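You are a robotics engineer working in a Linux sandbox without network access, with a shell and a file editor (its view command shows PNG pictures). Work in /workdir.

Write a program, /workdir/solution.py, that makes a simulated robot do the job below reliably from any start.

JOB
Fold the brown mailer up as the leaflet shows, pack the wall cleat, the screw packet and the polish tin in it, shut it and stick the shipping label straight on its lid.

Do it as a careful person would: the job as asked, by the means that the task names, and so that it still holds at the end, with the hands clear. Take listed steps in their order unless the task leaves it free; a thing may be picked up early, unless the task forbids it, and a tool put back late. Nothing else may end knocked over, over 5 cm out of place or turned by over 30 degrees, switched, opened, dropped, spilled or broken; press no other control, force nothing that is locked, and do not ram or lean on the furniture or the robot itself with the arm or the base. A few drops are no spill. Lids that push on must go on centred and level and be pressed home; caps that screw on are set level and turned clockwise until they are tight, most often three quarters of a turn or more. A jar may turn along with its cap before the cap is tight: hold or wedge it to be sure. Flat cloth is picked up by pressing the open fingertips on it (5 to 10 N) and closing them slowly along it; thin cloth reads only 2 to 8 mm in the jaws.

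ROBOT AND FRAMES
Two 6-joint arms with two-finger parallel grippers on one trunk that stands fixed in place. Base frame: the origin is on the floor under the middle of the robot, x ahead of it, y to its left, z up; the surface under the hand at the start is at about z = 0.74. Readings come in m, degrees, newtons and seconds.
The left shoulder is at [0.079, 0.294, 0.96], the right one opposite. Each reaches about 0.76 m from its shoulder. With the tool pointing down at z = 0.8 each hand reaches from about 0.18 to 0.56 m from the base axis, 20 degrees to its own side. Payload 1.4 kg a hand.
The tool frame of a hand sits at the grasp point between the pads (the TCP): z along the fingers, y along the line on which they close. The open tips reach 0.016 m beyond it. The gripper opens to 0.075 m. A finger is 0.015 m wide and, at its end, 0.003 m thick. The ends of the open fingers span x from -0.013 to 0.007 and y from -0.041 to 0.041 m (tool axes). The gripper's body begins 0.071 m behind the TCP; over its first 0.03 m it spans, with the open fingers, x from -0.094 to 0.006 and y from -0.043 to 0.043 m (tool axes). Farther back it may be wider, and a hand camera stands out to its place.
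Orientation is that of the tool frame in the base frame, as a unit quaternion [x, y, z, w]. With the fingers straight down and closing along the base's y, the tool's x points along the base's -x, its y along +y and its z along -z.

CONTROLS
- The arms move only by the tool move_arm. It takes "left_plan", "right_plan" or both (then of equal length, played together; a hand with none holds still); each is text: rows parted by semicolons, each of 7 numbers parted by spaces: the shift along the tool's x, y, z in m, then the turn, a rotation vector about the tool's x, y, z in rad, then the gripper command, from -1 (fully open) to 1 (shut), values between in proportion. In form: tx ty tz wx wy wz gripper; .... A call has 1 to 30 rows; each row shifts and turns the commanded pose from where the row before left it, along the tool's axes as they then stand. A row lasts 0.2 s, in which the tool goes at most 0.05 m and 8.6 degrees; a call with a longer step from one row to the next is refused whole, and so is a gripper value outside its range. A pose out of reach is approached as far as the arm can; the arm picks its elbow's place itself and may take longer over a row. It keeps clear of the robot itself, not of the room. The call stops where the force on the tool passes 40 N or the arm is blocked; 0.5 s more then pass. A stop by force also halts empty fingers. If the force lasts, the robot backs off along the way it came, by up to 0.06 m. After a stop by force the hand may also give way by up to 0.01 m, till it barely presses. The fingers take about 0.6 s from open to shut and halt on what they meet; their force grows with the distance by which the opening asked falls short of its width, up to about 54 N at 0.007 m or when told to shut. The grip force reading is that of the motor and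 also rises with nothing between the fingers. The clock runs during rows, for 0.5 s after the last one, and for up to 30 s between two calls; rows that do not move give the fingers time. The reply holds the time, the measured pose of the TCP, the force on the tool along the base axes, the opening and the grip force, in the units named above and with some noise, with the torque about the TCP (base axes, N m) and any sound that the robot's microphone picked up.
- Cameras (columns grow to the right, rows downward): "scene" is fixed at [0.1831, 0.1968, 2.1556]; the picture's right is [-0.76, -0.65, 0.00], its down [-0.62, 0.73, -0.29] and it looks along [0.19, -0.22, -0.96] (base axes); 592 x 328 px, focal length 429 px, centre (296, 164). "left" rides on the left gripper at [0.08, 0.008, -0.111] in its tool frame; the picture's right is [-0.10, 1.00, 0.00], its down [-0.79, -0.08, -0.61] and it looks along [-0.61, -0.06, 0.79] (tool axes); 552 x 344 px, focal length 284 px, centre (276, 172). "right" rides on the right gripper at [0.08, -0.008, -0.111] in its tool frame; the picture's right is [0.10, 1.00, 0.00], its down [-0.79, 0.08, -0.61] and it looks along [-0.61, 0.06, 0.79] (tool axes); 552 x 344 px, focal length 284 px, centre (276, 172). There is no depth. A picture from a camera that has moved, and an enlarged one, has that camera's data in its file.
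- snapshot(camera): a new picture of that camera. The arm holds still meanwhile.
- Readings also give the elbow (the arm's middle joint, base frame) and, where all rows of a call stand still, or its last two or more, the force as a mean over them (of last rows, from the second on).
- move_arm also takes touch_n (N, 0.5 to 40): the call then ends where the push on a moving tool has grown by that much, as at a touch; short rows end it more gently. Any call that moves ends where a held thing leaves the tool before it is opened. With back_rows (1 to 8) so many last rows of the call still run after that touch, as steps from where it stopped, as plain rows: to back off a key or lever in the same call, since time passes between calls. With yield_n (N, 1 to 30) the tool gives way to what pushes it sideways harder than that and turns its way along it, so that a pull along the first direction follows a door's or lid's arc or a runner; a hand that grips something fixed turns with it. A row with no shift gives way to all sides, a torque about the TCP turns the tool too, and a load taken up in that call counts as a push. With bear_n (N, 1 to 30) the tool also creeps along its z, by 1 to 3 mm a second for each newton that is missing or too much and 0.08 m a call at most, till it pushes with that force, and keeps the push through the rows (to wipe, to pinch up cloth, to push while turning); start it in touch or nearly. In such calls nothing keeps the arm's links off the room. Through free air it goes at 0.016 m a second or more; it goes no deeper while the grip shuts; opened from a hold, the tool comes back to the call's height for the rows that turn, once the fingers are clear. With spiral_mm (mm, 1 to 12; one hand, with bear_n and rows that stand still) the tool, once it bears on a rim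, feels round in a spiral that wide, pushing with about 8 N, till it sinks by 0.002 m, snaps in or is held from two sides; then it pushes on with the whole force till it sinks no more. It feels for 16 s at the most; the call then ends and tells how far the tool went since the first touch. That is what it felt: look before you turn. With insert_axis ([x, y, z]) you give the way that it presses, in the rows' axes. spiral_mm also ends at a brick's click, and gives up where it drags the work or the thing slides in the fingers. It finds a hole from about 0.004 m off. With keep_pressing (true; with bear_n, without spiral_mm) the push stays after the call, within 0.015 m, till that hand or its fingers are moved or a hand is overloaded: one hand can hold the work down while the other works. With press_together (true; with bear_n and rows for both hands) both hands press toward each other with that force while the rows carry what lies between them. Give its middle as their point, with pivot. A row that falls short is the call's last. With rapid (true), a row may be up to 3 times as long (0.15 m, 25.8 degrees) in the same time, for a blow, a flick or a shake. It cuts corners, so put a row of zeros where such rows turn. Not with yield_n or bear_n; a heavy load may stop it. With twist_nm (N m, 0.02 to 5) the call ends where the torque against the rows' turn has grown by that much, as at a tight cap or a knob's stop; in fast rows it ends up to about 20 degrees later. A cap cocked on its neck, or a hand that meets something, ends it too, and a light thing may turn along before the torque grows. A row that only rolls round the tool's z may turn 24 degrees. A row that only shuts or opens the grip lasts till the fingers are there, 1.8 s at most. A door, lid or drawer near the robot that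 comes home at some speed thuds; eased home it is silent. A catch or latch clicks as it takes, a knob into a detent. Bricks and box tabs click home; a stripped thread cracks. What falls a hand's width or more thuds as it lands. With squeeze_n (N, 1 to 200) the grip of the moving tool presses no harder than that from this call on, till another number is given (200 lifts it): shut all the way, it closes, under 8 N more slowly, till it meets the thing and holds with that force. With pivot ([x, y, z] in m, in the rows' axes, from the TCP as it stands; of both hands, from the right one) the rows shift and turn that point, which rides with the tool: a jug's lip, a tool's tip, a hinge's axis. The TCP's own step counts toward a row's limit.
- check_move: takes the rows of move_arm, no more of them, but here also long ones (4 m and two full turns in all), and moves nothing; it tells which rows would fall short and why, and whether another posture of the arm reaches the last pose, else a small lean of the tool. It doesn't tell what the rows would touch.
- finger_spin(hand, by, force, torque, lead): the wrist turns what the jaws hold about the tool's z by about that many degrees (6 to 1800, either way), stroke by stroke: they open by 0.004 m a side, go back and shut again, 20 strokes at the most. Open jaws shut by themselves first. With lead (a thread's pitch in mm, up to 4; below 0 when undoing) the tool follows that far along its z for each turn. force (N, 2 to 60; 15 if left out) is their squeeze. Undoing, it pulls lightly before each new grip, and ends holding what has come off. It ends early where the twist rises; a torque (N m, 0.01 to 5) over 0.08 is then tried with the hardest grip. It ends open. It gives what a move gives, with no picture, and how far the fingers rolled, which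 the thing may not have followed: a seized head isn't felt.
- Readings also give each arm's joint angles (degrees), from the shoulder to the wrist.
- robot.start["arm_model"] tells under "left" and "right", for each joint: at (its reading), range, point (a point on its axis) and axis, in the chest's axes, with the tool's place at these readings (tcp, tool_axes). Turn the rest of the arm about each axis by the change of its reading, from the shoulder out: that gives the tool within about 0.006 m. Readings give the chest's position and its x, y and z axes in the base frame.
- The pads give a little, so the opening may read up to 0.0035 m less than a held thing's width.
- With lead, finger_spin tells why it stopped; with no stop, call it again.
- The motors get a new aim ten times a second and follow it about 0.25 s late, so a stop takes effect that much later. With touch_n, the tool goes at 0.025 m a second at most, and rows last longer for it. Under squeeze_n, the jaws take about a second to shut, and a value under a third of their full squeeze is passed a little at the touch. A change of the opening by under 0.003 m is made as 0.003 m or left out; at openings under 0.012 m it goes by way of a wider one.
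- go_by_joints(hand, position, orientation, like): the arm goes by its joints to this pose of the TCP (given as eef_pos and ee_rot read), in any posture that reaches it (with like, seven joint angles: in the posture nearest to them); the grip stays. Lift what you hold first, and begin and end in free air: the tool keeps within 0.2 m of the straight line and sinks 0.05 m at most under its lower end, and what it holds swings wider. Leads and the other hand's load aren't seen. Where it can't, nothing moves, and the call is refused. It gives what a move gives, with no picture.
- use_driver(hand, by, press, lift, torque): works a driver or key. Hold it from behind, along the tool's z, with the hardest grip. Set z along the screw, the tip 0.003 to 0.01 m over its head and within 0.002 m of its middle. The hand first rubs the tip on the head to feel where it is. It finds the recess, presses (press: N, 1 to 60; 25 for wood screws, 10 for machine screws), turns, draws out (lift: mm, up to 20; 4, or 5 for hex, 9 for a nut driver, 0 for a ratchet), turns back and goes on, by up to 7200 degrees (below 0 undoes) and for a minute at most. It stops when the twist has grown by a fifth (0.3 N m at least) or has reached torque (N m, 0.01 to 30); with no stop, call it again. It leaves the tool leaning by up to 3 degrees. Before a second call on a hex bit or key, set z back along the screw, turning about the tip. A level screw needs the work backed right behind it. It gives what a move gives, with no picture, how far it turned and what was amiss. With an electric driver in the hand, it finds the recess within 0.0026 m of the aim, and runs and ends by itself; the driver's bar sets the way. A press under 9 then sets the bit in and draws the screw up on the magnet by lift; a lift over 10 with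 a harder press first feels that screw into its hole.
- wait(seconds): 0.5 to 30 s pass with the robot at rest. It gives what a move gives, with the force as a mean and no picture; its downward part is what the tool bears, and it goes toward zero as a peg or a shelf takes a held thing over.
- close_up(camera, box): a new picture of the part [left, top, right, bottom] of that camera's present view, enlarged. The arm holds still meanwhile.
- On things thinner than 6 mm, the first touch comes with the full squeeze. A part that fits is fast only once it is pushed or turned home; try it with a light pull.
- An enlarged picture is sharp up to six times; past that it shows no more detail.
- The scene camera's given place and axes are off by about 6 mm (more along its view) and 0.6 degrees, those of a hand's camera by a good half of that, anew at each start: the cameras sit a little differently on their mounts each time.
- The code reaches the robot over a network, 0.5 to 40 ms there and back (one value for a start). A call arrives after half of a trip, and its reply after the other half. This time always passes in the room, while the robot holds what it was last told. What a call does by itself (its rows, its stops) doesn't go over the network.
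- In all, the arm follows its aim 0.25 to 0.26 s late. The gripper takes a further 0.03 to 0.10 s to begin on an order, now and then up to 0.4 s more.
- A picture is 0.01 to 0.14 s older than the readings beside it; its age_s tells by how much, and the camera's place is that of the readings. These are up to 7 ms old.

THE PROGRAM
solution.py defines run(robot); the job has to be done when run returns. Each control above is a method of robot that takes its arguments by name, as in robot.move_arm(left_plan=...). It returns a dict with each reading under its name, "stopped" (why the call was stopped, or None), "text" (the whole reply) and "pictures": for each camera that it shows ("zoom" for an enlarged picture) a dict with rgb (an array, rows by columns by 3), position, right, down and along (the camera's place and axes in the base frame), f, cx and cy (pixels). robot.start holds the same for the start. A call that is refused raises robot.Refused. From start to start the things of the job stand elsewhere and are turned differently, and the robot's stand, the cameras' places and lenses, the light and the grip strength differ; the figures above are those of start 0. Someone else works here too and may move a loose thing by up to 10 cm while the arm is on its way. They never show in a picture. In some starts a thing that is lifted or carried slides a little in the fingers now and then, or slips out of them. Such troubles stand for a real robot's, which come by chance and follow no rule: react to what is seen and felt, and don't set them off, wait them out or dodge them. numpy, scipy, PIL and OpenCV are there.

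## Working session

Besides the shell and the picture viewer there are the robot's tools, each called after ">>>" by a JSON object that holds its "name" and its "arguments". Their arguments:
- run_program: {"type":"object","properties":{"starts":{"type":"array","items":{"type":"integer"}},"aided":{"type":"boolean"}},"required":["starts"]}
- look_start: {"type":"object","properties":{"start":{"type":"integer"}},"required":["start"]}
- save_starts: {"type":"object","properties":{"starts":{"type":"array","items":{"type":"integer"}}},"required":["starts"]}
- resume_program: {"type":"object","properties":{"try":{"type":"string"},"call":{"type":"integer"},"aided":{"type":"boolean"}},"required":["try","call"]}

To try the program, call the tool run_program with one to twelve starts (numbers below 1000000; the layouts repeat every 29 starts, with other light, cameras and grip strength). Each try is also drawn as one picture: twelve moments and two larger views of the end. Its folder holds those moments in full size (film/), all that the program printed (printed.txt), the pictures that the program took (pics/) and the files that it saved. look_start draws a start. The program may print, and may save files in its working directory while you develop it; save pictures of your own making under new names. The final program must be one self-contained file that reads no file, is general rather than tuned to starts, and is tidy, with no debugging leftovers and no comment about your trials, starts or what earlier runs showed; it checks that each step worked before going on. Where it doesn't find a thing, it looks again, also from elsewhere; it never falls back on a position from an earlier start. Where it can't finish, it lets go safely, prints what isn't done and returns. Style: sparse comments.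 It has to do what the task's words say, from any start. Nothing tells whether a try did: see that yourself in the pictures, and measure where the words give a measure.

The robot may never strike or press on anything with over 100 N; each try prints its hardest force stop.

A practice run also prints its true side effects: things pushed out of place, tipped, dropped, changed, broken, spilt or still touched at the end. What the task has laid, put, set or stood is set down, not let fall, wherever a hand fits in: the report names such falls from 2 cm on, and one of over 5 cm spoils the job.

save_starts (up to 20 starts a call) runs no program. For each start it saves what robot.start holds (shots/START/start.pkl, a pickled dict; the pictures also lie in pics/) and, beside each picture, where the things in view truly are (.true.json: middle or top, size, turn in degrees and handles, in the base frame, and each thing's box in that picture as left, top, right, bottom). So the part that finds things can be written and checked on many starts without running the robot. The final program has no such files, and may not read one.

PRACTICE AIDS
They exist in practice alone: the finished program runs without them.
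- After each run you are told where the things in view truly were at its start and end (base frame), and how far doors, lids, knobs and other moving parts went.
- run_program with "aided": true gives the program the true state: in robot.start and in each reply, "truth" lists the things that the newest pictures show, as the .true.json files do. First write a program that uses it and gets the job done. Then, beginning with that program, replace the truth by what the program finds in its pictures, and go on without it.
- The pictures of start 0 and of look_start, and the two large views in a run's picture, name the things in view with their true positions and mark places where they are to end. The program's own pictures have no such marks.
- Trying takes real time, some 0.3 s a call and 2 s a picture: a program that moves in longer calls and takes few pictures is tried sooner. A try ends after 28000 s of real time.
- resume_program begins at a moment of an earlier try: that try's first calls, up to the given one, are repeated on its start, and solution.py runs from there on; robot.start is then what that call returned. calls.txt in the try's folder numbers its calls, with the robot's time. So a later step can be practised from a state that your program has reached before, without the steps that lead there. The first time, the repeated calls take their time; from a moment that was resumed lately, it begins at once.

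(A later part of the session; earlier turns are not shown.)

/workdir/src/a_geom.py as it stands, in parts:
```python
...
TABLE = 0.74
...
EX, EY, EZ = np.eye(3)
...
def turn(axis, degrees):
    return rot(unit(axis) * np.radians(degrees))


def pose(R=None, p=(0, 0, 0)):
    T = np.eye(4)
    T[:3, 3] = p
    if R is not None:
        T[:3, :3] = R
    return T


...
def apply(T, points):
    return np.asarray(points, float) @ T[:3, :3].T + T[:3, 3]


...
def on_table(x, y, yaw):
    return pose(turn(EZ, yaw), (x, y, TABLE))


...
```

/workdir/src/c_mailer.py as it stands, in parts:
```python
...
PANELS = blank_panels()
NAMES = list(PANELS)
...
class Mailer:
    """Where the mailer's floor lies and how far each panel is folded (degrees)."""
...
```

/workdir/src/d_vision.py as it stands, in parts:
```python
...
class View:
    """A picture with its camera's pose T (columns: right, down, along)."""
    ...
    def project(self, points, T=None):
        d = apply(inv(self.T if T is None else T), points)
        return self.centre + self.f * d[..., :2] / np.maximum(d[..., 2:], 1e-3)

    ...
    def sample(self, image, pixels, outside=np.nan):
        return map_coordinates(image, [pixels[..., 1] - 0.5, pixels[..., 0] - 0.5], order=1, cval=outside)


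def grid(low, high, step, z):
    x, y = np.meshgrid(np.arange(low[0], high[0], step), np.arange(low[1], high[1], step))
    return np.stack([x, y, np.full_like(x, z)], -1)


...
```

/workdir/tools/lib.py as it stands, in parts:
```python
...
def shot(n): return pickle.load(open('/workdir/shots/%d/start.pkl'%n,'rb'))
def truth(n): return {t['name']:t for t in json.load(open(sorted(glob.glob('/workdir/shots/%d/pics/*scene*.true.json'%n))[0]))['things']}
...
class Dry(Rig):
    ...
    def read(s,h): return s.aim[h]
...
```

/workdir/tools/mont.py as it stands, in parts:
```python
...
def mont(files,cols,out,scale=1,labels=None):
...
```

```bash
cd /workdir; cat src/g_fold.py
```

```text
# ---------------------------------------------------------------- folding

SETTING = 9  # seconds that a crease is held for it to keep most of its fold


class Side:
    """One hand's view of the mailer, in mm: u points from the middle to the hand's side, y to the lid, z up."""

    def __init__(self, rig, mailer, hand):
        self.rig, self.mailer, self.hand, self.s = rig, mailer, hand, -SIDE[hand]

    def at(self, u, y, z, panel='floor'):
        return self.mailer.at(self.s * u, y, z, panel)

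    def facing(self, inward=0, away=0, yaw=0):
        """Hand axes: the fingers point inward and away by these angles; at yaw 0 they close along u."""
        R = turn(EY, self.s * inward) @ turn(EX, away) @ turn(EZ, self.s * yaw) @ axes(-EZ, -EY)
        return self.mailer.place[:3, :3] @ R

    def tip(self, R, u, y, z, out=0):
        """The pose with the fingertips' middle, or the point out mm toward the outer finger, at a place."""
        return tool(R, self.at(u, y, z), TIP + EY * SIDE[self.hand] * out * MM)

    def go(self, *path, **options):
        self.rig.go(self.hand, *path, **options)


def hold_down(side, R, u, y, z=2, force=16):
    rig, hand = side.rig, side.hand
    side.go((side.tip(R, u, y + 12, 105 + z), 0), side.tip(R, u, y + 8, 40 + z), rest=1)
    T = side.tip(R, u, y, z)
    side.go(side.tip(R, u, y, 12 + z), T, step=0.012, rest=1)
    asked = force - 5
    for _ in range(3):
        side.go(rig.arm[hand].pushing(T, -EZ * asked), step=0.004, rest=2)
        missing = force + 2 - rig.force(hand)[2]
        if abs(missing) < 3:
            break
        asked += 0.7 * missing
    dbg('held', side)


class Flap:
    """A panel that lies flat, worked by one hand's outer finger. r is measured outward from its hinge."""

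    def __init__(self, side, hinge, out, length, away=0):
        self.side, self.hinge, self.out, self.length, self.away = side, vec(*hinge), vec(*out), length, away

    def finger(self, r, z, lean, jaw, push=(0, 0)):
        side = self.side
        if self.out[0]:
            R, offset = side.facing(lean, self.away), jaw / 2
        else:
            R, offset = side.facing(10, lean, 88), -jaw / 2
        T = side.tip(R, *(self.hinge + r * self.out), z, offset)
        force = side.mailer.way(*(-push[0] * self.out * (side.s, 1)), push[1])
        return side.rig.arm[side.hand].pushing(T, force), jaw * MM

    def catch(self):
        """Lifts the free edge with the finger's pad, far enough for it to stay off the table."""
        side, rig, L = self.side, self.side.rig, self.length
        side.go(self.finger(L + 7, 40, 12, 60), rest=1)
        low = -8 + self.away / 6
        side.go(self.finger(L + 7, 4, 12, 60), self.finger(L + 7, low, 12, 60), step=0.012, rest=1)
        dbg('down', side)
        side.go(self.finger(L, low, 12, 60, (8, 0)), step=0.01)
        side.go(self.finger(L, low + 12, 12, 60, (8, 0)), step=0.001)
        dbg('edge', side)
        side.go(*[self.finger(L * cosd(a), L * sind(a) - 4, 12, np.interp(a, (30, 60), (60, 36)),
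                              (np.interp(a, (10, 50), (8, 4)), 0)) for a in range(10, 71, 10)], step=0.006)
        dbg('lifted', side)
        side.go(self.finger(L - 5, L - 5, 12, 50), self.finger(L + 12, 45, 12, 60), self.finger(L + 8, 4, 12, 60),
                step=0.015, rest=1)
        dbg('out', side)

    def sweep(self, start, end, grasp=15):
        """Carries the lifted edge on round the hinge."""
        path = []
        for a in np.linspace(start, end, 13):
            lean, jaw = np.interp(a, (20, 80), (12, 36)), np.interp(a, (30, 70), (60, 34))
            slope = max(a, 90 - lean)
            r, z = self.length * vec(cosd(a), sind(a)) - grasp * vec(cosd(slope), sind(slope))
            down = max(a - 80, 0)
            path.append(self.finger(r, max(z, 4), lean, jaw, 4 * vec(cosd(down), -sind(down))))
        self.side.go(*path, step=0.008, rest=1)
        dbg('swept', self.side)

    def flatten(self):
        r = 22 - self.length
        self.side.go(self.finger(r, 16, 36, 34, (1, -5)), self.finger(r, 9, 36, 34, (0, -12)), step=0.008, rest=2)
        dbg('flat', self.side)
        self.side.go(self.finger(r + 3, 22, 36, 34))

    def leave(self):
        r = 22 - self.length
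        self.side.go(self.finger(r + 20, 55, 36, 34), self.finger(r + 55, 90, 25, 34), step=0.02)
        dbg('free', self.side)


def lift_off(side):
    """Takes a holding finger off the floor, away from the front wall."""
    T = side.rig.where(side.hand)
    side.go(*[shifted(T, side.mailer.way(0, y, z) * MM) for y, z in ((0, 10), (12, 20), (14, 60), (10, 110))],
            step=0.015)
    side.go(parked(side.hand))


def withdraw(rig, *hands):
    rig.move({hand: [shifted(rig.goal(hand), EZ * 0.07), parked(hand)] for hand in hands})


def crease_back_ear(rig, mailer, hand):
    side, other = Side(rig, mailer, hand), Side(rig, mailer, OTHER[hand])
    hold_down(other, other.facing(8, 5), 42, 96)
    ear = Flap(side, (100.4, 96), (1, 0), 61)
    ear.catch()
    ear.sweep(20, 140)
    ear.flatten()
    ear.leave()
    withdraw(rig, *HANDS)


def on_ear(side, wall, pitch, spot, dz=0):
    """The pose that holds the standing back ear at a spot (mm along the wall, mm off it)."""
    y, z = turn(EZ, wall)[:2, :2] @ spot
    return side.tip(side.facing(0, pitch), 100, 65.6 + y, 1.5 + z + dz)


def pinch_ear(side, wall, spot, pitch=0):
    side.go((on_ear(side, wall, pitch, spot, 55), 0.035), rest=1)
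    side.go(on_ear(side, wall, pitch, spot), step=0.02, rest=1)
    side.go((on_ear(side, wall, pitch, spot), 0), rest=4)


def swing_back_wall(side, taken, start, end, spot):
    side.go(*[on_ear(side, a, a - taken, spot, -2.5 * min(1, (a - taken) / 20))
              for a in np.linspace(start, end, 7)[1:]], step=0.008, rest=1)


def let_go(side, jaw=0.025, back=0.07):
    T = side.rig.goal(side.hand)
    side.go((T, jaw), rest=2)
    side.go(shifted(T, -T[:3, 2] * back), step=0.025)


def slide(rig, mailer, place, *hands):
    shift = place @ inv(mailer.place)
    rig.move({hand: [shift @ rig.goal(hand)] for hand in hands}, step=0.012, swing=3, rest=1)
    mailer.place = place


def crease_back_wall(rig, mailer, place):
    """Also draws the blank to a place while both hands hold it."""
    right, left = Side(rig, mailer, 'right'), Side(rig, mailer, 'left')
    pinch_ear(right, 0, (11, 40))
    swing_back_wall(right, 0, 0, 48, (11, 40))
    pinch_ear(left, 48, (30, 38))
    slide(rig, mailer, place, *HANDS)
    let_go(right)
    right.go(parked('right'))
    swing_back_wall(left, 48, 48, 94, (30, 38))
    rig.pause(SETTING)
    dbg('94', left)
    swing_back_wall(left, 48, 94, 50, (30, 38))
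    let_go(left)
    left.go(parked('left'))


def crease_front_wall(rig, mailer):
    side, other = Side(rig, mailer, 'right'), Side(rig, mailer, 'left')
    hold_down(other, other.facing(14, -10, 78), 35, 38, force=21)
    wall = Flap(side, (28, -65.6), (0, -1), 68.7)
    wall.catch()
    wall.sweep(20, 147)
    rig.pause(SETTING)
    dbg('set', side)
    wall.leave()
    withdraw(rig, *HANDS)


def crease_front_ear(rig, mailer, hand):
    side, other = Side(rig, mailer, hand), Side(rig, mailer, OTHER[hand])
    hold_down(other, other.facing(4, 2), 50, -55)
    frame = mailer.folded({'front': 89}).frames()['front']
    R = frame[:3, :3] @ turn(EZ, side.s * 20) @ axes(EY, side.s * EX)

    def jaws(u, far, near, y=-103, push=(0, 0)):
        T = tool(R, apply(frame, vec(side.s * u, y, (far + near) / 2) * MM))
        return rig.arm[hand].pushing(T, frame[:3, :3] @ vec(side.s * push[0], 0, push[1])), (far - near) * MM

    side.go(jaws(150, -22, -42, -150), rest=1)
    side.go(jaws(150, -22, -42), step=0.02, rest=1)
    dbg('behind', side)
    side.go(jaws(151, 12, -20, push=(0, 2)), jaws(139, 28, -18, push=(-1.5, 1)), jaws(120, 38, -14, push=(-2.5, 0)), step=0.008, rest=1)
    dbg('90', side)
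    side.go(jaws(102, 42, -5, push=(-2.5, 0)), jaws(88, 38, 0, push=(-2, 0)), jaws(80, 28, 0, push=(-1.5, 0)), jaws(72, 20, 0), step=0.008, rest=1)
    dbg('150', side)
    side.go(jaws(72, 4, 4), rest=5, squeeze_n=18)
    dbg('shut', side)
    side.go(jaws(72, 22, 0), rest=1, squeeze_n=200)
    dbg('open', side)
    side.go(jaws(76, 34, 0, -120), jaws(84, 36, -2, -145), jaws(100, 40, -10, -165), step=0.012)
    dbg('free', side)
    side.go(parked(hand))
    lift_off(other)


def roll_side_wall(rig, mailer, hand):
    side, other = Side(rig, mailer, hand), Side(rig, mailer, OTHER[hand])
    level = rig.goal(other.hand)

    def far(u, z, lean, away, jaw=0, push=(0, 0)):
        T = side.tip(side.facing(lean, away), u, -8, z, -jaw / 2)
        return rig.arm[hand].pushing(T, mailer.way(side.s * push[0], 0, push[1])), jaw * MM

    def spot(outer, inner, d=50):
        half = (outer + inner) / 2
        return (vec(103.3, 1.5) + 69.1 * vec(cosd(outer), sind(outer)) + 6.7 * vec(cosd(half), sind(half))
                + d * vec(cosd(inner), sind(inner)) + 4 * vec(sind(inner), -cosd(inner)))

    side.go(far(262, 90, 32, 10))
    side.go(far(262, 10, 32, 10), step=0.02)
    other.go(about(other.at(103, 0, 0), mailer.way(0, other.s), 7) @ level, swing=2, rest=1)
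    dbg('tilted', side)
    side.go(far(232, 10, 32, 10), step=0.01, rest=1)
    dbg('under', side)
    other.go(level, swing=2, rest=1)

    def rolled(outer, inner, d, lean, away, jaw, force=2):
        return far(*spot(outer, inner, d), lean, away, jaw, force * vec(-sind(inner), min(cosd(inner), 0)))

    side.go(far(218, 28, 32, 12, push=(-1, 0)), rolled(35, 60, 48, 32, 16, 20), rolled(55, 80, 42, 32, 20, 40),
            rolled(75, 102, 38, 28, 25, 60), rolled(92, 125, 38, 22, 27, 72), step=0.008, rest=1)
    dbg('90', side)
    side.go(rolled(92, 150, 38, 16, 27, 72, 3), rolled(92, 170, 38, 13, 27, 72, 3), step=0.008, rest=1)
    dbg('168', side)
    side.go(rolled(90, 190, 38, 10, 27, 66, 4), rolled(90, 210, 42, 5, 27, 58, 4), rolled(90, 228, 50, 0, 27, 52, 4),
            step=0.008, rest=1)
    dbg('228', side)
    side.go(far(75, 26, 0, 27, 42), far(88, 24, 0, 27, 22), step=0.008, rest=1)
    dbg('250', side)
    side.go(far(100, 23, 0, 27, 0), rest=5)
    dbg('shut', side)
    side.go(far(100, 23, 0, 27, 0), rest=1, squeeze_n=12)
    side.go(far(100, 12, 0, 27, 0), step=0.002, rest=1)
    dbg('drag', side)
    side.go(shifted(rig.where(hand), EZ * MM), rest=2, squeeze_n=200)
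    dbg('hold', side)


FORMED = {'front': 88, 'back': 89} | {f'{hand} {part}': angle for hand in HANDS for part, angle in (
    ('front ear', 90), ('back ear', 90), ('outer', 90), ('top', 80), ('inner', 100))}


def astride(side, panel, u, y, far, near, lean, push=(0, 0)):
    """Pose and jaw width for fingers that lie along a standing panel, far and near mm inside of its outer face."""
    frame = side.mailer.frames()[panel]
    down = 1 if panel == 'front' else -1
    R = frame[:3, :3] @ turn(EZ, side.s * down * lean) @ axes(down * EY, side.s * EX)
    T = tool(R, apply(frame, vec(side.s * u, y, (far + near) / 2) * MM))
    return side.rig.arm[side.hand].pushing(T, frame[:3, :3] @ vec(side.s * push[0], 0, push[1])), (far - near) * MM


def crease_wing(rig, mailer, hand):
    side, other = Side(rig, mailer, hand), Side(rig, mailer, OTHER[hand])
    other.go(astride(other, 'lid', 120, 335, 24, -21, 50))
    other.go(astride(other, 'lid', 55, 280, 24, -21, 50), step=0.02, rest=1)
    other.go(astride(other, 'lid', 55, 280, 1.5, 1.5, 50), rest=4)
    dbg('held', other)

    def jaws(u, far, near, y=205, push=(0, 0)):
        return astride(side, 'lid', u, y, far, near, 60, push)

    side.go(jaws(190, -15, -35, 240))
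    side.go(jaws(140, -15, -35), step=0.02, rest=1)
    dbg('behind', side)
    side.go(jaws(141, 12, -20, push=(0, 2)), jaws(131, 28, -18, push=(-1.5, 1)), jaws(112, 38, -14, push=(-2.5, 0)), step=0.008, rest=1)
    dbg('90', side)
    side.go(jaws(94, 42, -6, push=(-3, 0)), jaws(80, 38, -2, push=(-2.5, 0)), jaws(72, 28, -2, push=(-1.5, 0)), jaws(62, 20, -2), step=0.008, rest=1)
    dbg('150', side)
    side.go(jaws(62, 4, 4), rest=8, squeeze_n=25)
    dbg('shut', side)
    side.go(jaws(62, 24, -4), rest=1, squeeze_n=200)
    side.go(jaws(80, 42, -6), jaws(105, 48, -8, 215), jaws(160, 48, -8, 245), step=0.012)
    dbg('free', side)
    side.go(parked(hand))
    let_go(other, 0.04, 0.085)
    other.go(parked(other.hand))


def grip_wall(side):
    R = side.facing(0, 27)
    side.go((side.tip(R, 100, -40, 110), 0.04))
    side.go(side.tip(R, 100, -8, 35), step=0.02, rest=1)
    side.go((side.tip(R, 100, -8, 35), 0), rest=4)


def press_to(side, T, force, tries=3):
    """Brings the fingertips to T against a spring that needs about this force."""
    arm, extra = side.rig.arm[side.hand], np.zeros(3)
    for _ in range(tries):
        side.go(shifted(arm.pushing(T, force), extra), step=0.008, rest=1)
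        short = apply(T, TIP) - apply(side.rig.where(side.hand), TIP)
        if norm(short) < 2.5 * MM:
            break
        extra += 0.8 * short
    return arm.pushing(T, force)[:3, 3] + extra - T[:3, 3]


def shut_lid(rig, mailer):
    side, other = Side(rig, mailer, 'right'), Side(rig, mailer, 'left')
    hold_down(other, other.facing(33), 101, -10, z=72)

    def on(panel, d, lid, tuck, off=2.5):
        frame = mailer.folded({'lid': lid, 'tuck': tuck}).frames()[panel]
        R = side.facing(np.interp(lid, (0, 45), (45, 15)), np.interp(lid + tuck, (0, 170), (3, 33)), 88)
        return tool(R, apply(frame, vec(10, PANELS[panel][1][1] / MM + d, -off) * MM)), frame[:3, 2]

    def pressed(lid, tuck):
        T, inward = on('tuck', 38, lid, tuck)
        return T, inward * tuck / 25

    behind = on('tuck', 38, 0, 0, 20)[0]
    side.go((shifted(behind, mailer.way(170, 0, 0) * MM), 0), behind, rest=1)
    dbg('behind', side)
    for leg in (((15, 5), (30, 9), (45, 14)), ((54, 25), (57, 45), (57, 70)), ((57, 90), (57, 105))):
        side.go(*[rig.arm['right'].pushing(*pressed(*angles)) for angles in leg], step=0.01, rest=1)
        dbg('fold', side)
    offset = press_to(side, *pressed(57, 113))
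    dbg('folded', side)
    side.go(*[shifted(pressed(*angles)[0], offset) for angles in ((63, 113), (69, 111))], step=0.008, rest=1)
    dbg('in', side)
    side.go(on('tuck', 36, 69, 108, 25)[0], on('tuck', -25, 69, 108, 25)[0], step=0.012, rest=1)
    dbg('free', side)
    side.go(on('lid', 108, 69, 0, 25)[0], *[on('lid', 108, a, 0, 0)[0] for a in (69, 80, 93)], step=0.008, rest=2)
    dbg('down', side)
    withdraw(rig, 'right')
    dbg('shut', side)
    withdraw(rig, 'left')
```

```bash
cd /workdir; ls runs | tail -8; ls runs/048_start16 runs/048_start16/pics | head -60; cat tools/mont.py tools/log.py; python3 - <<'E'
exec(open('/workdir/tools/lib.py').read())
import json
t=truth(16)
for k,v in t.items(): print(k,{a:b for a,b in v.items() if a not in('name','box')})
E
```

```text
042_start16
043_start16
044_start16
045_start16
046_start16
047_start16
048_start16
049_start16
runs/048_start16:
calls.txt
ck_box.pkl
ck_wings.pkl
film
film.png
log.pkl
pics
printed.txt
solution.py

runs/048_start16/pics:
237_zoom.json
237_zoom.png
245_zoom.json
245_zoom.png
250_right.json
250_right.png
253_left.json
253_left.png
255_left.json
255_left.png
257_left.json
257_left.png
259_left.json
259_left.png
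263_left.json
263_left.png
268_zoom.json
268_zoom.png
272_left.json
272_left.png
276_right.json
276_right.png
278_right.json
278_right.png
280_right.json
280_right.png
282_right.json
282_right.png
285_right.json
285_right.png
291_zoom.json
291_zoom.png
292_zoom.json
292_zoom.png
import sys,cv2,numpy as np
def mont(files,cols,out,scale=1,labels=None):
    ims=[cv2.imread(f) if isinstance(f,str) else f for f in files]
    ims=[cv2.resize(i,None,fx=scale,fy=scale,interpolation=cv2.INTER_CUBIC if scale>1 else cv2.INTER_AREA) for i in ims]
    h=max(i.shape[0] for i in ims); w=max(i.shape[1] for i in ims)
    rows=(len(ims)+cols-1)//cols
    M=np.zeros((rows*h,cols*w,3),np.uint8)
    for k,i in enumerate(ims):
        r,c=divmod(k,cols)
        M[r*h:r*h+i.shape[0],c*w:c*w+i.shape[1]]=i
        lab=labels[k] if labels else (files[k].replace('/pics','').replace('.png','')[-24:] if isinstance(files[k],str) else str(k))
        cv2.putText(M,lab,(c*w+3,r*h+12),cv2.FONT_HERSHEY_SIMPLEX,0.4,(0,255,255),1)
    cv2.imwrite(out,M)
if __name__=='__main__':
    mont(sys.argv[4:],int(sys.argv[2]),sys.argv[1],float(sys.argv[3]))
exec(open('/workdir/tools/lib.py').read())
# usage: log.py run ck hand [from] [to] : commanded and reached tip (mailer mm), force
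rig,st=loadck(sys.argv[2]); m=st['m']; L=pickle.load(open(sys.argv[1]+'/log.pkl','rb')); h=sys.argv[3]
lo,hi=(int(a) for a in (sys.argv[4:6] or (0,9999)))
for n,aim,r,o in L:
    if not lo<=n<=hi: continue
    rig.reply=r; rig.aim=aim
    c=apply(inv(m.place),apply(rig.goal(h),TIP))*1000; p=tipat(rig,m,h)
    arm=rig.arm[h]
    print(n,c,p-c,m.place[:3,:3].T@rig.force(h),'w%.1f'%(rig.width(h)*1000),np.degrees(arm.inverse(rig.read(h))[0]-arm.inverse(aim[h])[0]))
brown mailer {'centre': [0.359, -0.008, 0.741], 'size': [0.206, 0.131, 0.003], 'yaw': -86.0, 'tilt': 0, 'foot_top_z': [0.74, 0.743]}
wall cleat {'centre': [0.361, 0.336, 0.748], 'size': [0.044, 0.13, 0.016], 'yaw': 73.0, 'tilt': 0, 'foot_top_z': [0.74, 0.756]}
brown mailer inside {'top': [0.363, -0.008, 0.743], 'size': [0.162, 0.104], 'yaw': -86.0}
screw packet {'centre': [0.631, 0.23, 0.748], 'size': [0.048, 0.07, 0.016], 'yaw': -30.0, 'tilt': 0, 'foot_top_z': [0.74, 0.756]}
polish tin {'centre': [0.496, 0.379, 0.748], 'size': [0.052, 0.052, 0.016], 'yaw': -11.0, 'tilt': 0, 'foot_top_z': [0.74, 0.756]}
shipping label {'centre': [0.49, -0.328, 0.815], 'size': [0.092, 0.1, 0.0], 'yaw': -81.0, 'tilt': 0, 'foot_top_z': [0.814, 0.816]}
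brown mailer left inner wall {'centre': [0.345, 0.204, 0.741], 'handles': [[0.343, 0.231, 0.741]], 'moves': 'turns', 'axis': [1.0, 0.07, 0.0], 'pivot': [0.347, 0.17, 0.741], 'now': 0.0, 'shut_open': [90.0, 0.0]}
brown mailer left wall top {'centre': [0.347, 0.167, 0.741], 'moves': 'turns', 'axis': [1.0, 0.07, 0.0], 'pivot': [0.347, 0.164, 0.741], 'now': 0.0, 'shut_open': [90.0, 0.0]}
brown mailer left outer wall {'centre': [0.35, 0.129, 0.741], 'moves': 'turns', 'axis': [1.0, 0.07, 0.0], 'pivot': [0.352, 0.095, 0.741], 'now': 0.0, 'shut_open': [90.0, 0.0]}
brown mailer left front ear {'centre': [0.252, 0.114, 0.741], 'handles': [[0.254, 0.138, 0.741]], 'moves': 'turns', 'axis': [1.0, 0.07, 0.0], 'pivot': [0.252, 0.085, 0.741], 'now': -0.0, 'shut_open': [90.0, 0.0]}
brown mailer left back ear {'centre': [0.449, 0.128, 0.741], 'handles': [[0.443, 0.151, 0.741]], 'moves': 'turns', 'axis': [1.0, 0.07, 0.0], 'pivot': [0.453, 0.098, 0.741], 'now': 0.0, 'shut_open': [90.0, 0.0]}
brown mailer right inner wall {'centre': [0.373, -0.221, 0.741], 'handles': [[0.375, -0.247, 0.741]], 'moves': 'turns', 'axis': [-1.0, -0.07, 0.0], 'pivot': [0.371, -0.187, 0.741], 'now': 0.0, 'shut_open': [90.0, 0.0]}
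label feeder {'centre': [0.522, -0.323, 0.777], 'size': [0.12, 0.118, 0.075], 'yaw': -81.0, 'tilt': 0, 'foot_top_z': [0.74, 0.815]}
brown mailer left lid wing {'centre': [0.55, 0.123, 0.741], 'handles': [[0.562, 0.15, 0.741]], 'moves': 'turns', 'axis': [1.0, 0.07, 0.0], 'pivot': [0.549, 0.097, 0.741], 'now': 0.0, 'shut_open': [90.0, 0.0]}
brown mailer front wall {'centre': [0.26, -0.015, 0.741], 'moves': 'turns', 'axis': [-0.07, 1.0, 0.0], 'pivot': [0.294, -0.013, 0.741], 'now': 0.0, 'shut_open': [90.0, 0.0]}
brown mailer right wall top {'centre': [0.371, -0.184, 0.741], 'moves': 'turns', 'axis': [-1.0, -0.07, 0.0], 'pivot': [0.371, -0.18, 0.741], 'now': 0.0, 'shut_open': [90.0, 0.0]}
```

View /workdir/start0/pics/000_scene.png

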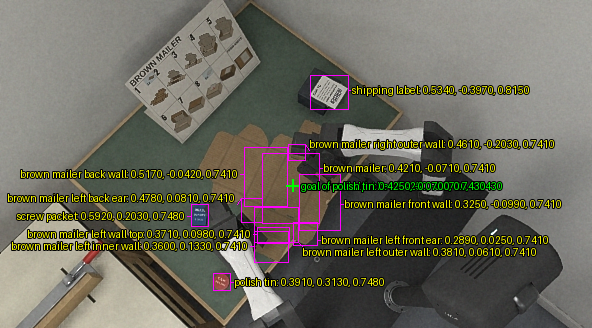

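```bash
cd /workdir; cat runs/048_start16/printed.txt | tail -30; python3 tools/mont.py v/a.png 2 1 runs/048_start16/pics/237_zoom.png runs/048_start16/pics/245_zoom.png runs/048_start16/pics/291_zoom.png $(ls runs/048_start16/film/* | tail -1); python3 - <<'E'
exec(open('/workdir/tools/lib.py').read())
for n in range(29):
    t=truth(n)
    print(n,' | '.join('%s %4.0f %4.0f %4.0f'%(k.split()[-1][:4],t[k]['centre'][0]*1000,t[k]['centre'][1]*1000,t[k]['yaw']) if k in t else k.split()[-1][:4]+' --' for k in ('brown mailer','wall cleat','screw packet','polish tin','shipping label')), [k for k in t if not any(w in k for w in ('mailer','cleat','packet','tin','label'))])
E
```

```text
  refit [362.1   1.8] -90.1 317 {'back': 89, 'lid': 0} ([0.363, -0.005, 0.741], -91.0)
CK box 203 t 333.0
held r [ 55.7  68.8 218.6] [-1.9 -0.7  1.2] w2.0 [207]  ([0.362, -0.005, 0.742], -91.0, 0) back=89 Rback ear=90 Rfront ear=90 Rinner=98 Router=90 Rtop=82
behind l [143.1  92.6 137.1] [ 5.2  1.3 -1. ] w20.5 [210]  ([0.362, -0.005, 0.742], -91.0, 0) back=89 Lfront ear=90 Linner=100 Louter=90 Ltop=79 Rtop=82
90 l [111.1  59.7 141.3] [ 7.4  4.2 -0.1] w52.0 [212]  ([0.357, -0.005, 0.742], -90.0, 0) back=89 Lfront ear=90 Linner=100 Lwing=61 Louter=90 Ltop=79 Rtop=82
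150 l [ 66.1  55.  139.5] [-4.3  3.   0.1] w22.3 [214]  ([0.358, -0.007, 0.743], -91.0, 1) back=90 Lfront ear=90 Linner=100 Lwing=144 Louter=90 Ltop=79 lid=-1 Rtop=82 tuck=1
shut l [ 65.1  63.8 139.3] [-2.1  1.8  1.5] w5.8 [216]  ([0.36, -0.007, 0.742], -91.0, 1) back=90 Lfront ear=90 Linner=100 Lwing=172 Louter=90 Ltop=79 Rtop=82
free l [161.7  52.9 179.7] [-4.7 -1.3 -0.3] w56.0 [219]  ([0.36, -0.007, 0.743], -91.0, 1) Lfront ear=90 Linner=100 Lwing=93 Louter=90 Ltop=79 Rback ear=90 Rtop=82
  refit [359.3   0.3] -89.9 277 {'lid': 1, 'tuck': 1, 'left wing': 94} ([0.36, -0.007, 0.741], -91.0)
held l [ 55.2  66.3 217. ] [2.4 0.3 4.4] w2.0 [228]  ([0.359, -0.006, 0.742], -91.0, 0) back=90 Lfront ear=90 Linner=100 Lwing=93 Louter=90 Ltop=79 Rtop=82
behind r [142.3  93.2 139. ] [ 2.9 -1.5  0.4] w20.0 [231]  ([0.359, -0.006, 0.742], -91.0, 0) Lwing=93 Ltop=79 Rback ear=90 Rfront ear=90 Rinner=98 Router=90 Rtop=82
90 r [113.5  61.  140.9] [ 5.9 -4.1 -0.2] w51.7 [233]  ([0.351, -0.005, 0.742], -93.0, 0) back=90 Lwing=93 lid=-1 Rback ear=90 Rfront ear=90 Rinner=98 Rwing=51 Router=90 Rtop=82
150 r [ 65.9  54.1 140.2] [-2.1 -3.1  2.1] w21.8 [235]  ([0.351, -0.004, 0.744], -92.0, 2) back=90 Lwing=93 Rback ear=90 Rfront ear=90 Rinner=98 Rwing=149 Router=90 Rtop=82 tuck=2
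shut r [ 64.4  62.3 140. ] [-1.3 -2.   1.3] w5.9 [237]  ([0.358, -0.005, 0.742], -92.0, 0) back=90 Lwing=93 Rback ear=90 Rfront ear=90 Rinner=98 Rwing=172 Router=90 Rtop=82 tuck=1
free r [162.5  52.2 179. ] [-4.4  2.   0.2] w56.0 [240]  ([0.358, -0.005, 0.742], -92.0, 0) Lwing=93 Ltop=79 Rback ear=90 Rfront ear=90 Rinner=98 Rwing=93 Router=90 Rtop=82 tuck=1
  refit [358.1   1.4] -90.5 282 {'lid': 1, 'tuck': 0, 'right wing': 95} ([0.358, -0.005, 0.741], -92.0)
[246]  ([0.358, -0.005, 0.741], -92.0, 0) Lfront ear=90 Linner=100 Lwing=93 Louter=90 Ltop=79 Rfront ear=90 Rinner=98 Rwing=93 Router=90 Rtop=82
CK wings 246 t 398.6
0 mail  421  -71  -73 | clea  398  234  -96 | pack  592  203 -143 | tin  391  313 -163 | labe  534 -397  -81 []
1 mail  402   41 -125 | clea  414  364    1 | pack  501  396 -149 | tin  586  308   84 | labe  479 -401  -53 []
2 mail  412  -55 -107 | clea  420  284   93 | pack  620  156  -73 | tin  552  317  -98 | labe  490 -423  -54 []
3 mail  435 -114  -63 | clea  419  179 -112 | pack  418  289  111 | tin  552  193  167 | labe  434 -470 -103 []
4 mail  292  -35  -84 | clea  231  339   93 | pack  437  225  112 | tin  393  343  -48 | labe  402 -331 -116 []
5 mail  538  -93   80 | clea  316  247 -172 | pack  583  277   -8 | tin  479  386  123 | labe  335 -348 -122 []
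6 mail  439  -43 -123 | clea  388  258  148 | pack  686   80   -4 | tin  572  244  -33 | labe  560 -459 -115 []
7 mail  376   -9 -108 | clea  611  212  127 | pack  474  350   19 | tin  328  372   16 | labe  447 -383 -107 []
8 mail  543   27  131 | clea  387  327  152 | pack  661  216  -34 | tin  506  339  169 | labe  537 -392  -74 []
9 mail  383  -11  -97 | clea  359  330 -104 | pack  615  358   31 | tin  493  355  -54 | labe  331 -395  -73 []
10 mail  388    6 -122 | clea  347  298   88 | pack  644  172 -167 | tin  584  317  -95 | labe  418 -390  -94 []
11 mail  490  -72   62 | clea  380  352   88 | pack  516  238 -106 | tin  411  249  123 | labe  428 -390  -64 ['fence lock lever']
12 mail  356  -50  -82 | clea  343  254  101 | pack  514  222 -135 | tin  543  364   14 | labe  352 -382  -80 []
13 mail  372  -91 -102 | clea  335  272  -50 | pack  613  127  154 | tin  507  255 -177 | labe  498 -425  -74 []
14 mail  339   52 -116 | clea  228  311 -141 | pack  509  370  -59 | tin  509  192 -177 | labe  248 -387 -108 []
15 mail  439  -10  156 | clea  308  269  -11 | pack  612  212  112 | tin  477  208  -41 | labe  397 -412  -88 []
16 mail  359   -8  -86 | clea  361  336   73 | pack  631  230  -30 | tin  496  379  -11 | labe  490 -328  -81 []
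17 mail  441 -206  -98 | clea  414  129   72 | pack  630   -5 -118 | tin  658  185  -47 | labe  451 -588 -101 ['fence lock lever']
18 mail  325  -31 -113 | clea  264  273   13 | pack  582  302 -171 | tin  461  323   50 | labe  400 -392  -70 []
19 mail  347    7 -119 | clea  266  359  -53 | pack  591  237  155 | tin  472  348  -30 | labe  394 -358  -76 []
20 mail  321  -55  -95 | clea  297  300  -31 | pack  604  186 -148 | tin  421  269  176 | labe  310 -445  -61 []
21 mail  380  -75 -105 | clea  368  291  -76 | pack  583  116  -13 | tin  547  244  -89 | labe  382 -481  -90 []
22 mail  515 -178  -14 | clea  331  300 -175 | pack  587  233 -179 | tin  481  326 -159 | labe  340 -440  -67 []
23 mail  253   17  -80 | clea  333  404  107 | pack  462  283  176 | tin  376  279   37 | labe  263 -363 -118 []
24 mail  387  -68  -69 | clea  297  239 -107 | pack  584  215 -124 | tin  441  295   49 | labe  387 -387 -110 []
25 mail  318  -39  -90 | clea  315  283  -87 | pack  588  171  -44 | tin  448  265  -99 | labe  281 -387 -102 []
26 mail  359   16  -86 | clea  365  353 -171 | pack  623  243   -5 | tin  714  242   -8 | labe  333 -376  -88 []
27 mail  403   20 -111 | clea  582  336  -78 | pack  660  194    4 | tin  323  380  -65 | labe  343 -327 -105 []
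28 mail  382    6  -74 | clea  486  312  -18 | pack  605  293   67 | tin  361  347  170 | labe  484 -352  -58 []
```

View /workdir/v/a.png

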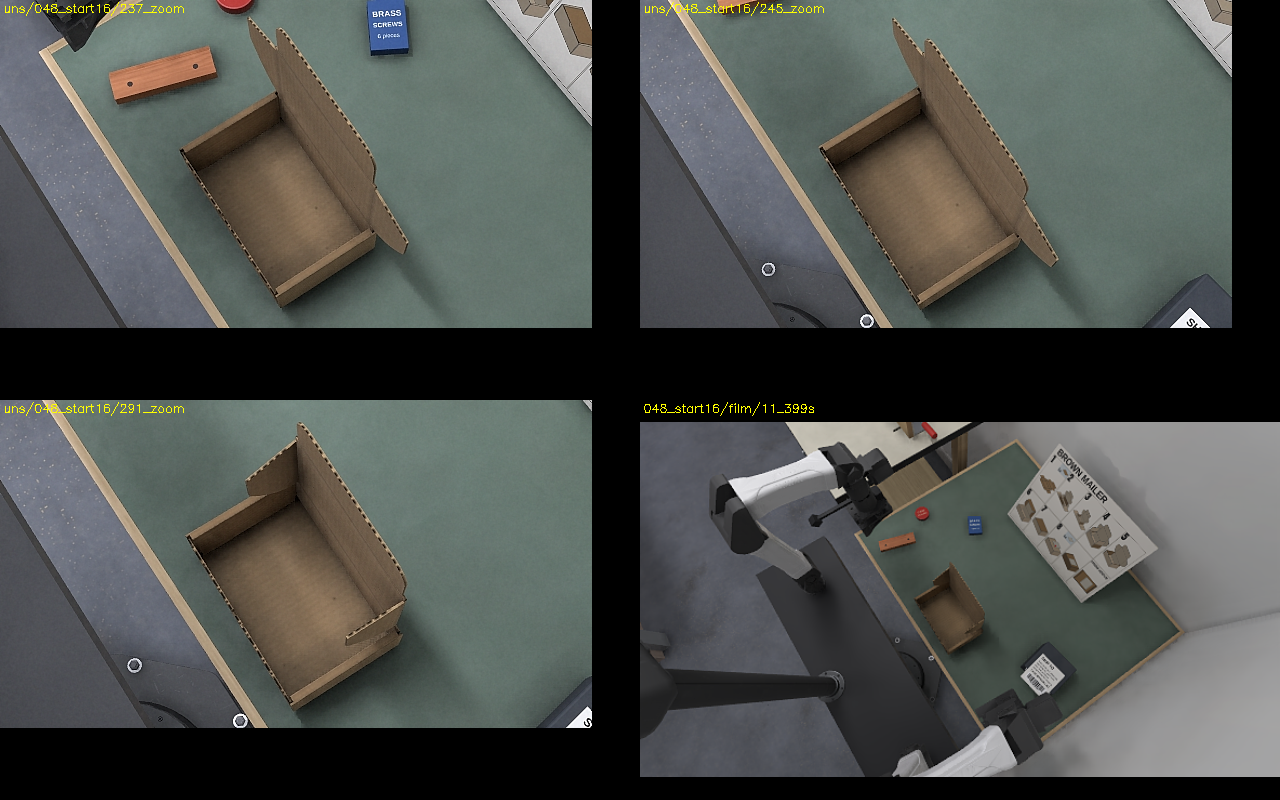

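```bash
cd /workdir; python3 - <<'E'
exec(open('/workdir/tools/lib.py').read())
tiles=[];labs=[]
for n in range(29):
    s=shot(n); t=truth(n); v=View(s['pictures']['scene'],'scene')
    row=[]
    for k in ('wall cleat','screw packet','polish tin','shipping label'):
        c=t[k]['centre']; r=0.09 if k!='shipping label' else 0.11
        g=grid((c[0]-r,c[1]-r),(c[0]+r-1e-6,c[1]+r-1e-6),r/40,c[2]+0.004*(k!='shipping label'))
        px=v.project(g).astype(np.float32)
        im=cv2.remap(v.rgb,px[...,0]-0.5,px[...,1]-0.5,cv2.INTER_CUBIC)[::-1,::-1].transpose(1,0,2)[...,::-1]
        row.append(im)
    tiles.append(np.hstack(row)); labs.append(str(n))
mont(tiles,4,'v/a.png',1,labs)
E
```

```text
(no output)
```

View /workdir/v/a.png

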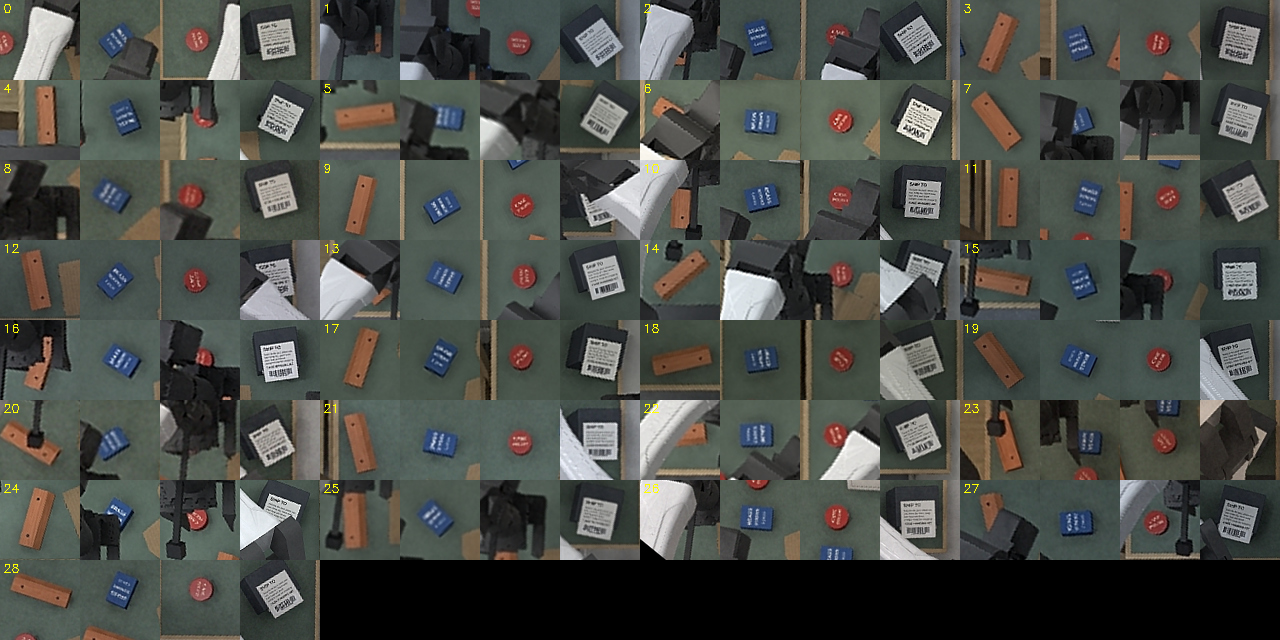

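```bash
cd /workdir; python3 - <<'E'
exec(open('/workdir/tools/lib.py').read())
tiles=[];labs=[]
step=0.005; lo=(0.1,-0.75); hi=(0.95,0.65)
def P(p): return np.round(np.stack([(hi[1]-p[...,1])/step,(hi[0]-p[...,0])/step],-1)).astype(np.int32)
for n in range(29):
    s=shot(n); t=truth(n); v=View(s['pictures']['scene'],'scene')
    g=grid(lo,hi,step,TABLE); px=v.project(g).astype(np.float32)
    im=cv2.remap(v.rgb,px[...,0]-0.5,px[...,1]-0.5,cv2.INTER_CUBIC)[::-1,::-1].transpose(1,0,2)[...,::-1].copy()
    m=Mailer(on_table(0.365,0,-90))
    for k in NAMES: cv2.polylines(im,[P(apply(m.place,np.c_[PANELS[k][3],np.zeros(len(PANELS[k][3]))]))],True,(0,255,255),1)
    for k in ('wall cleat','screw packet','polish tin'):
        c=t[k]['centre']; a,b=np.array(t[k]['size'][:2])/2
        cv2.polylines(im,[P(apply(on_table(c[0],c[1],t[k]['yaw']),[(a,b,0),(-a,b,0),(-a,-b,0),(a,-b,0)]))],True,(255,0,255),1)
    tiles.append(im); labs.append('%d cam %.1f %.1f %.1f'%(n,*v.T[:3,3]))
mont(tiles,5,'v/a.png',1,labs)
E
```

```text
(no output)
```

View /workdir/v/a.png

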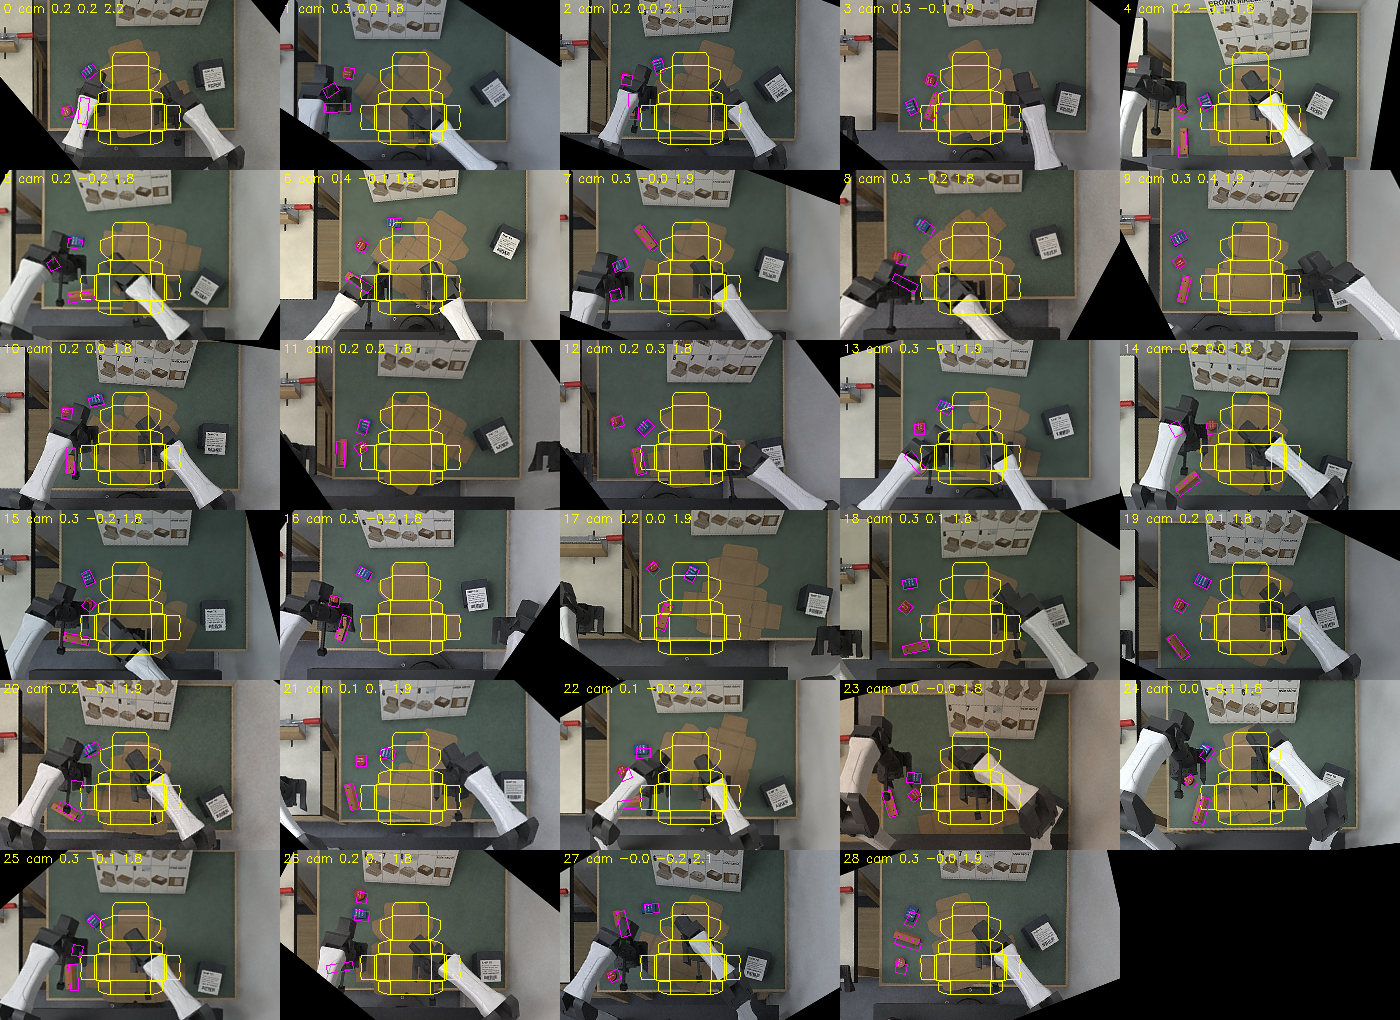

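```bash
cd /workdir; python3 - <<'E'
exec(open('/workdir/tools/lib.py').read())
import matplotlib
E
python3 - <<'E'
exec(open('/workdir/tools/lib.py').read())
im=np.full((700,900,3),255,np.uint8)
def pt(w,y): return (int(300+w*400),int(400-y*400))
for a in np.arange(-0.6,1.5,0.2):
    cv2.line(im,pt(a,-0.7),pt(a,1),(220,220,220)); cv2.putText(im,'%.1f'%a,pt(a,-0.7),0,0.4,(0,0,0))
for a in np.arange(-0.6,1,0.2):
    cv2.line(im,pt(-0.7,a),pt(1.5,a),(220,220,220)); cv2.putText(im,'%.1f'%a,pt(-0.72,a),0,0.4,(0,0,0))
rng=np.random.default_rng(0)
col={'wall cleat':(0,140,255),'screw packet':(255,0,0),'polish tin':(0,0,200),'brown mailer':(40,80,110),'table':(0,160,0),'label feeder':(0,0,0),'shipping label':(200,0,200)}
for n in range(29):
    s=shot(n); t=truth(n)
    for cam in ('scene','left','right'):
        v=View(s['pictures'][cam],cam)
        for k in col:
            if k=='table':
                c=t['brown mailer']['centre']; P=np.c_[rng.uniform(0.55,0.7,20),rng.uniform(-0.3,-0.2,20)+c[1],np.full(20,TABLE)]
            elif k in t:
                c=t[k]['centre']; sz=np.array(t[k]['size'])
                P=apply(pose(turn(EZ,t[k]['yaw']),c),np.c_[rng.uniform(-.3,.3,(20,2))*sz[:2],np.full(20,sz[2]/2)])
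            else: continue
            px=v.project(P); w,y,l=v.sample(v.warm,px),v.sample(v.yellow,px),v.sample(v.light,px)
            for a,b in zip(w,y):
                if np.isfinite(a): cv2.circle(im,pt(a,b),1,col[k],-1)
cv2.imwrite('v/a.png',im)
E
```

```text
Traceback (most recent call last):
  File "<stdin>", line 2, in <module>
ModuleNotFoundError: No module named 'matplotlib'
```

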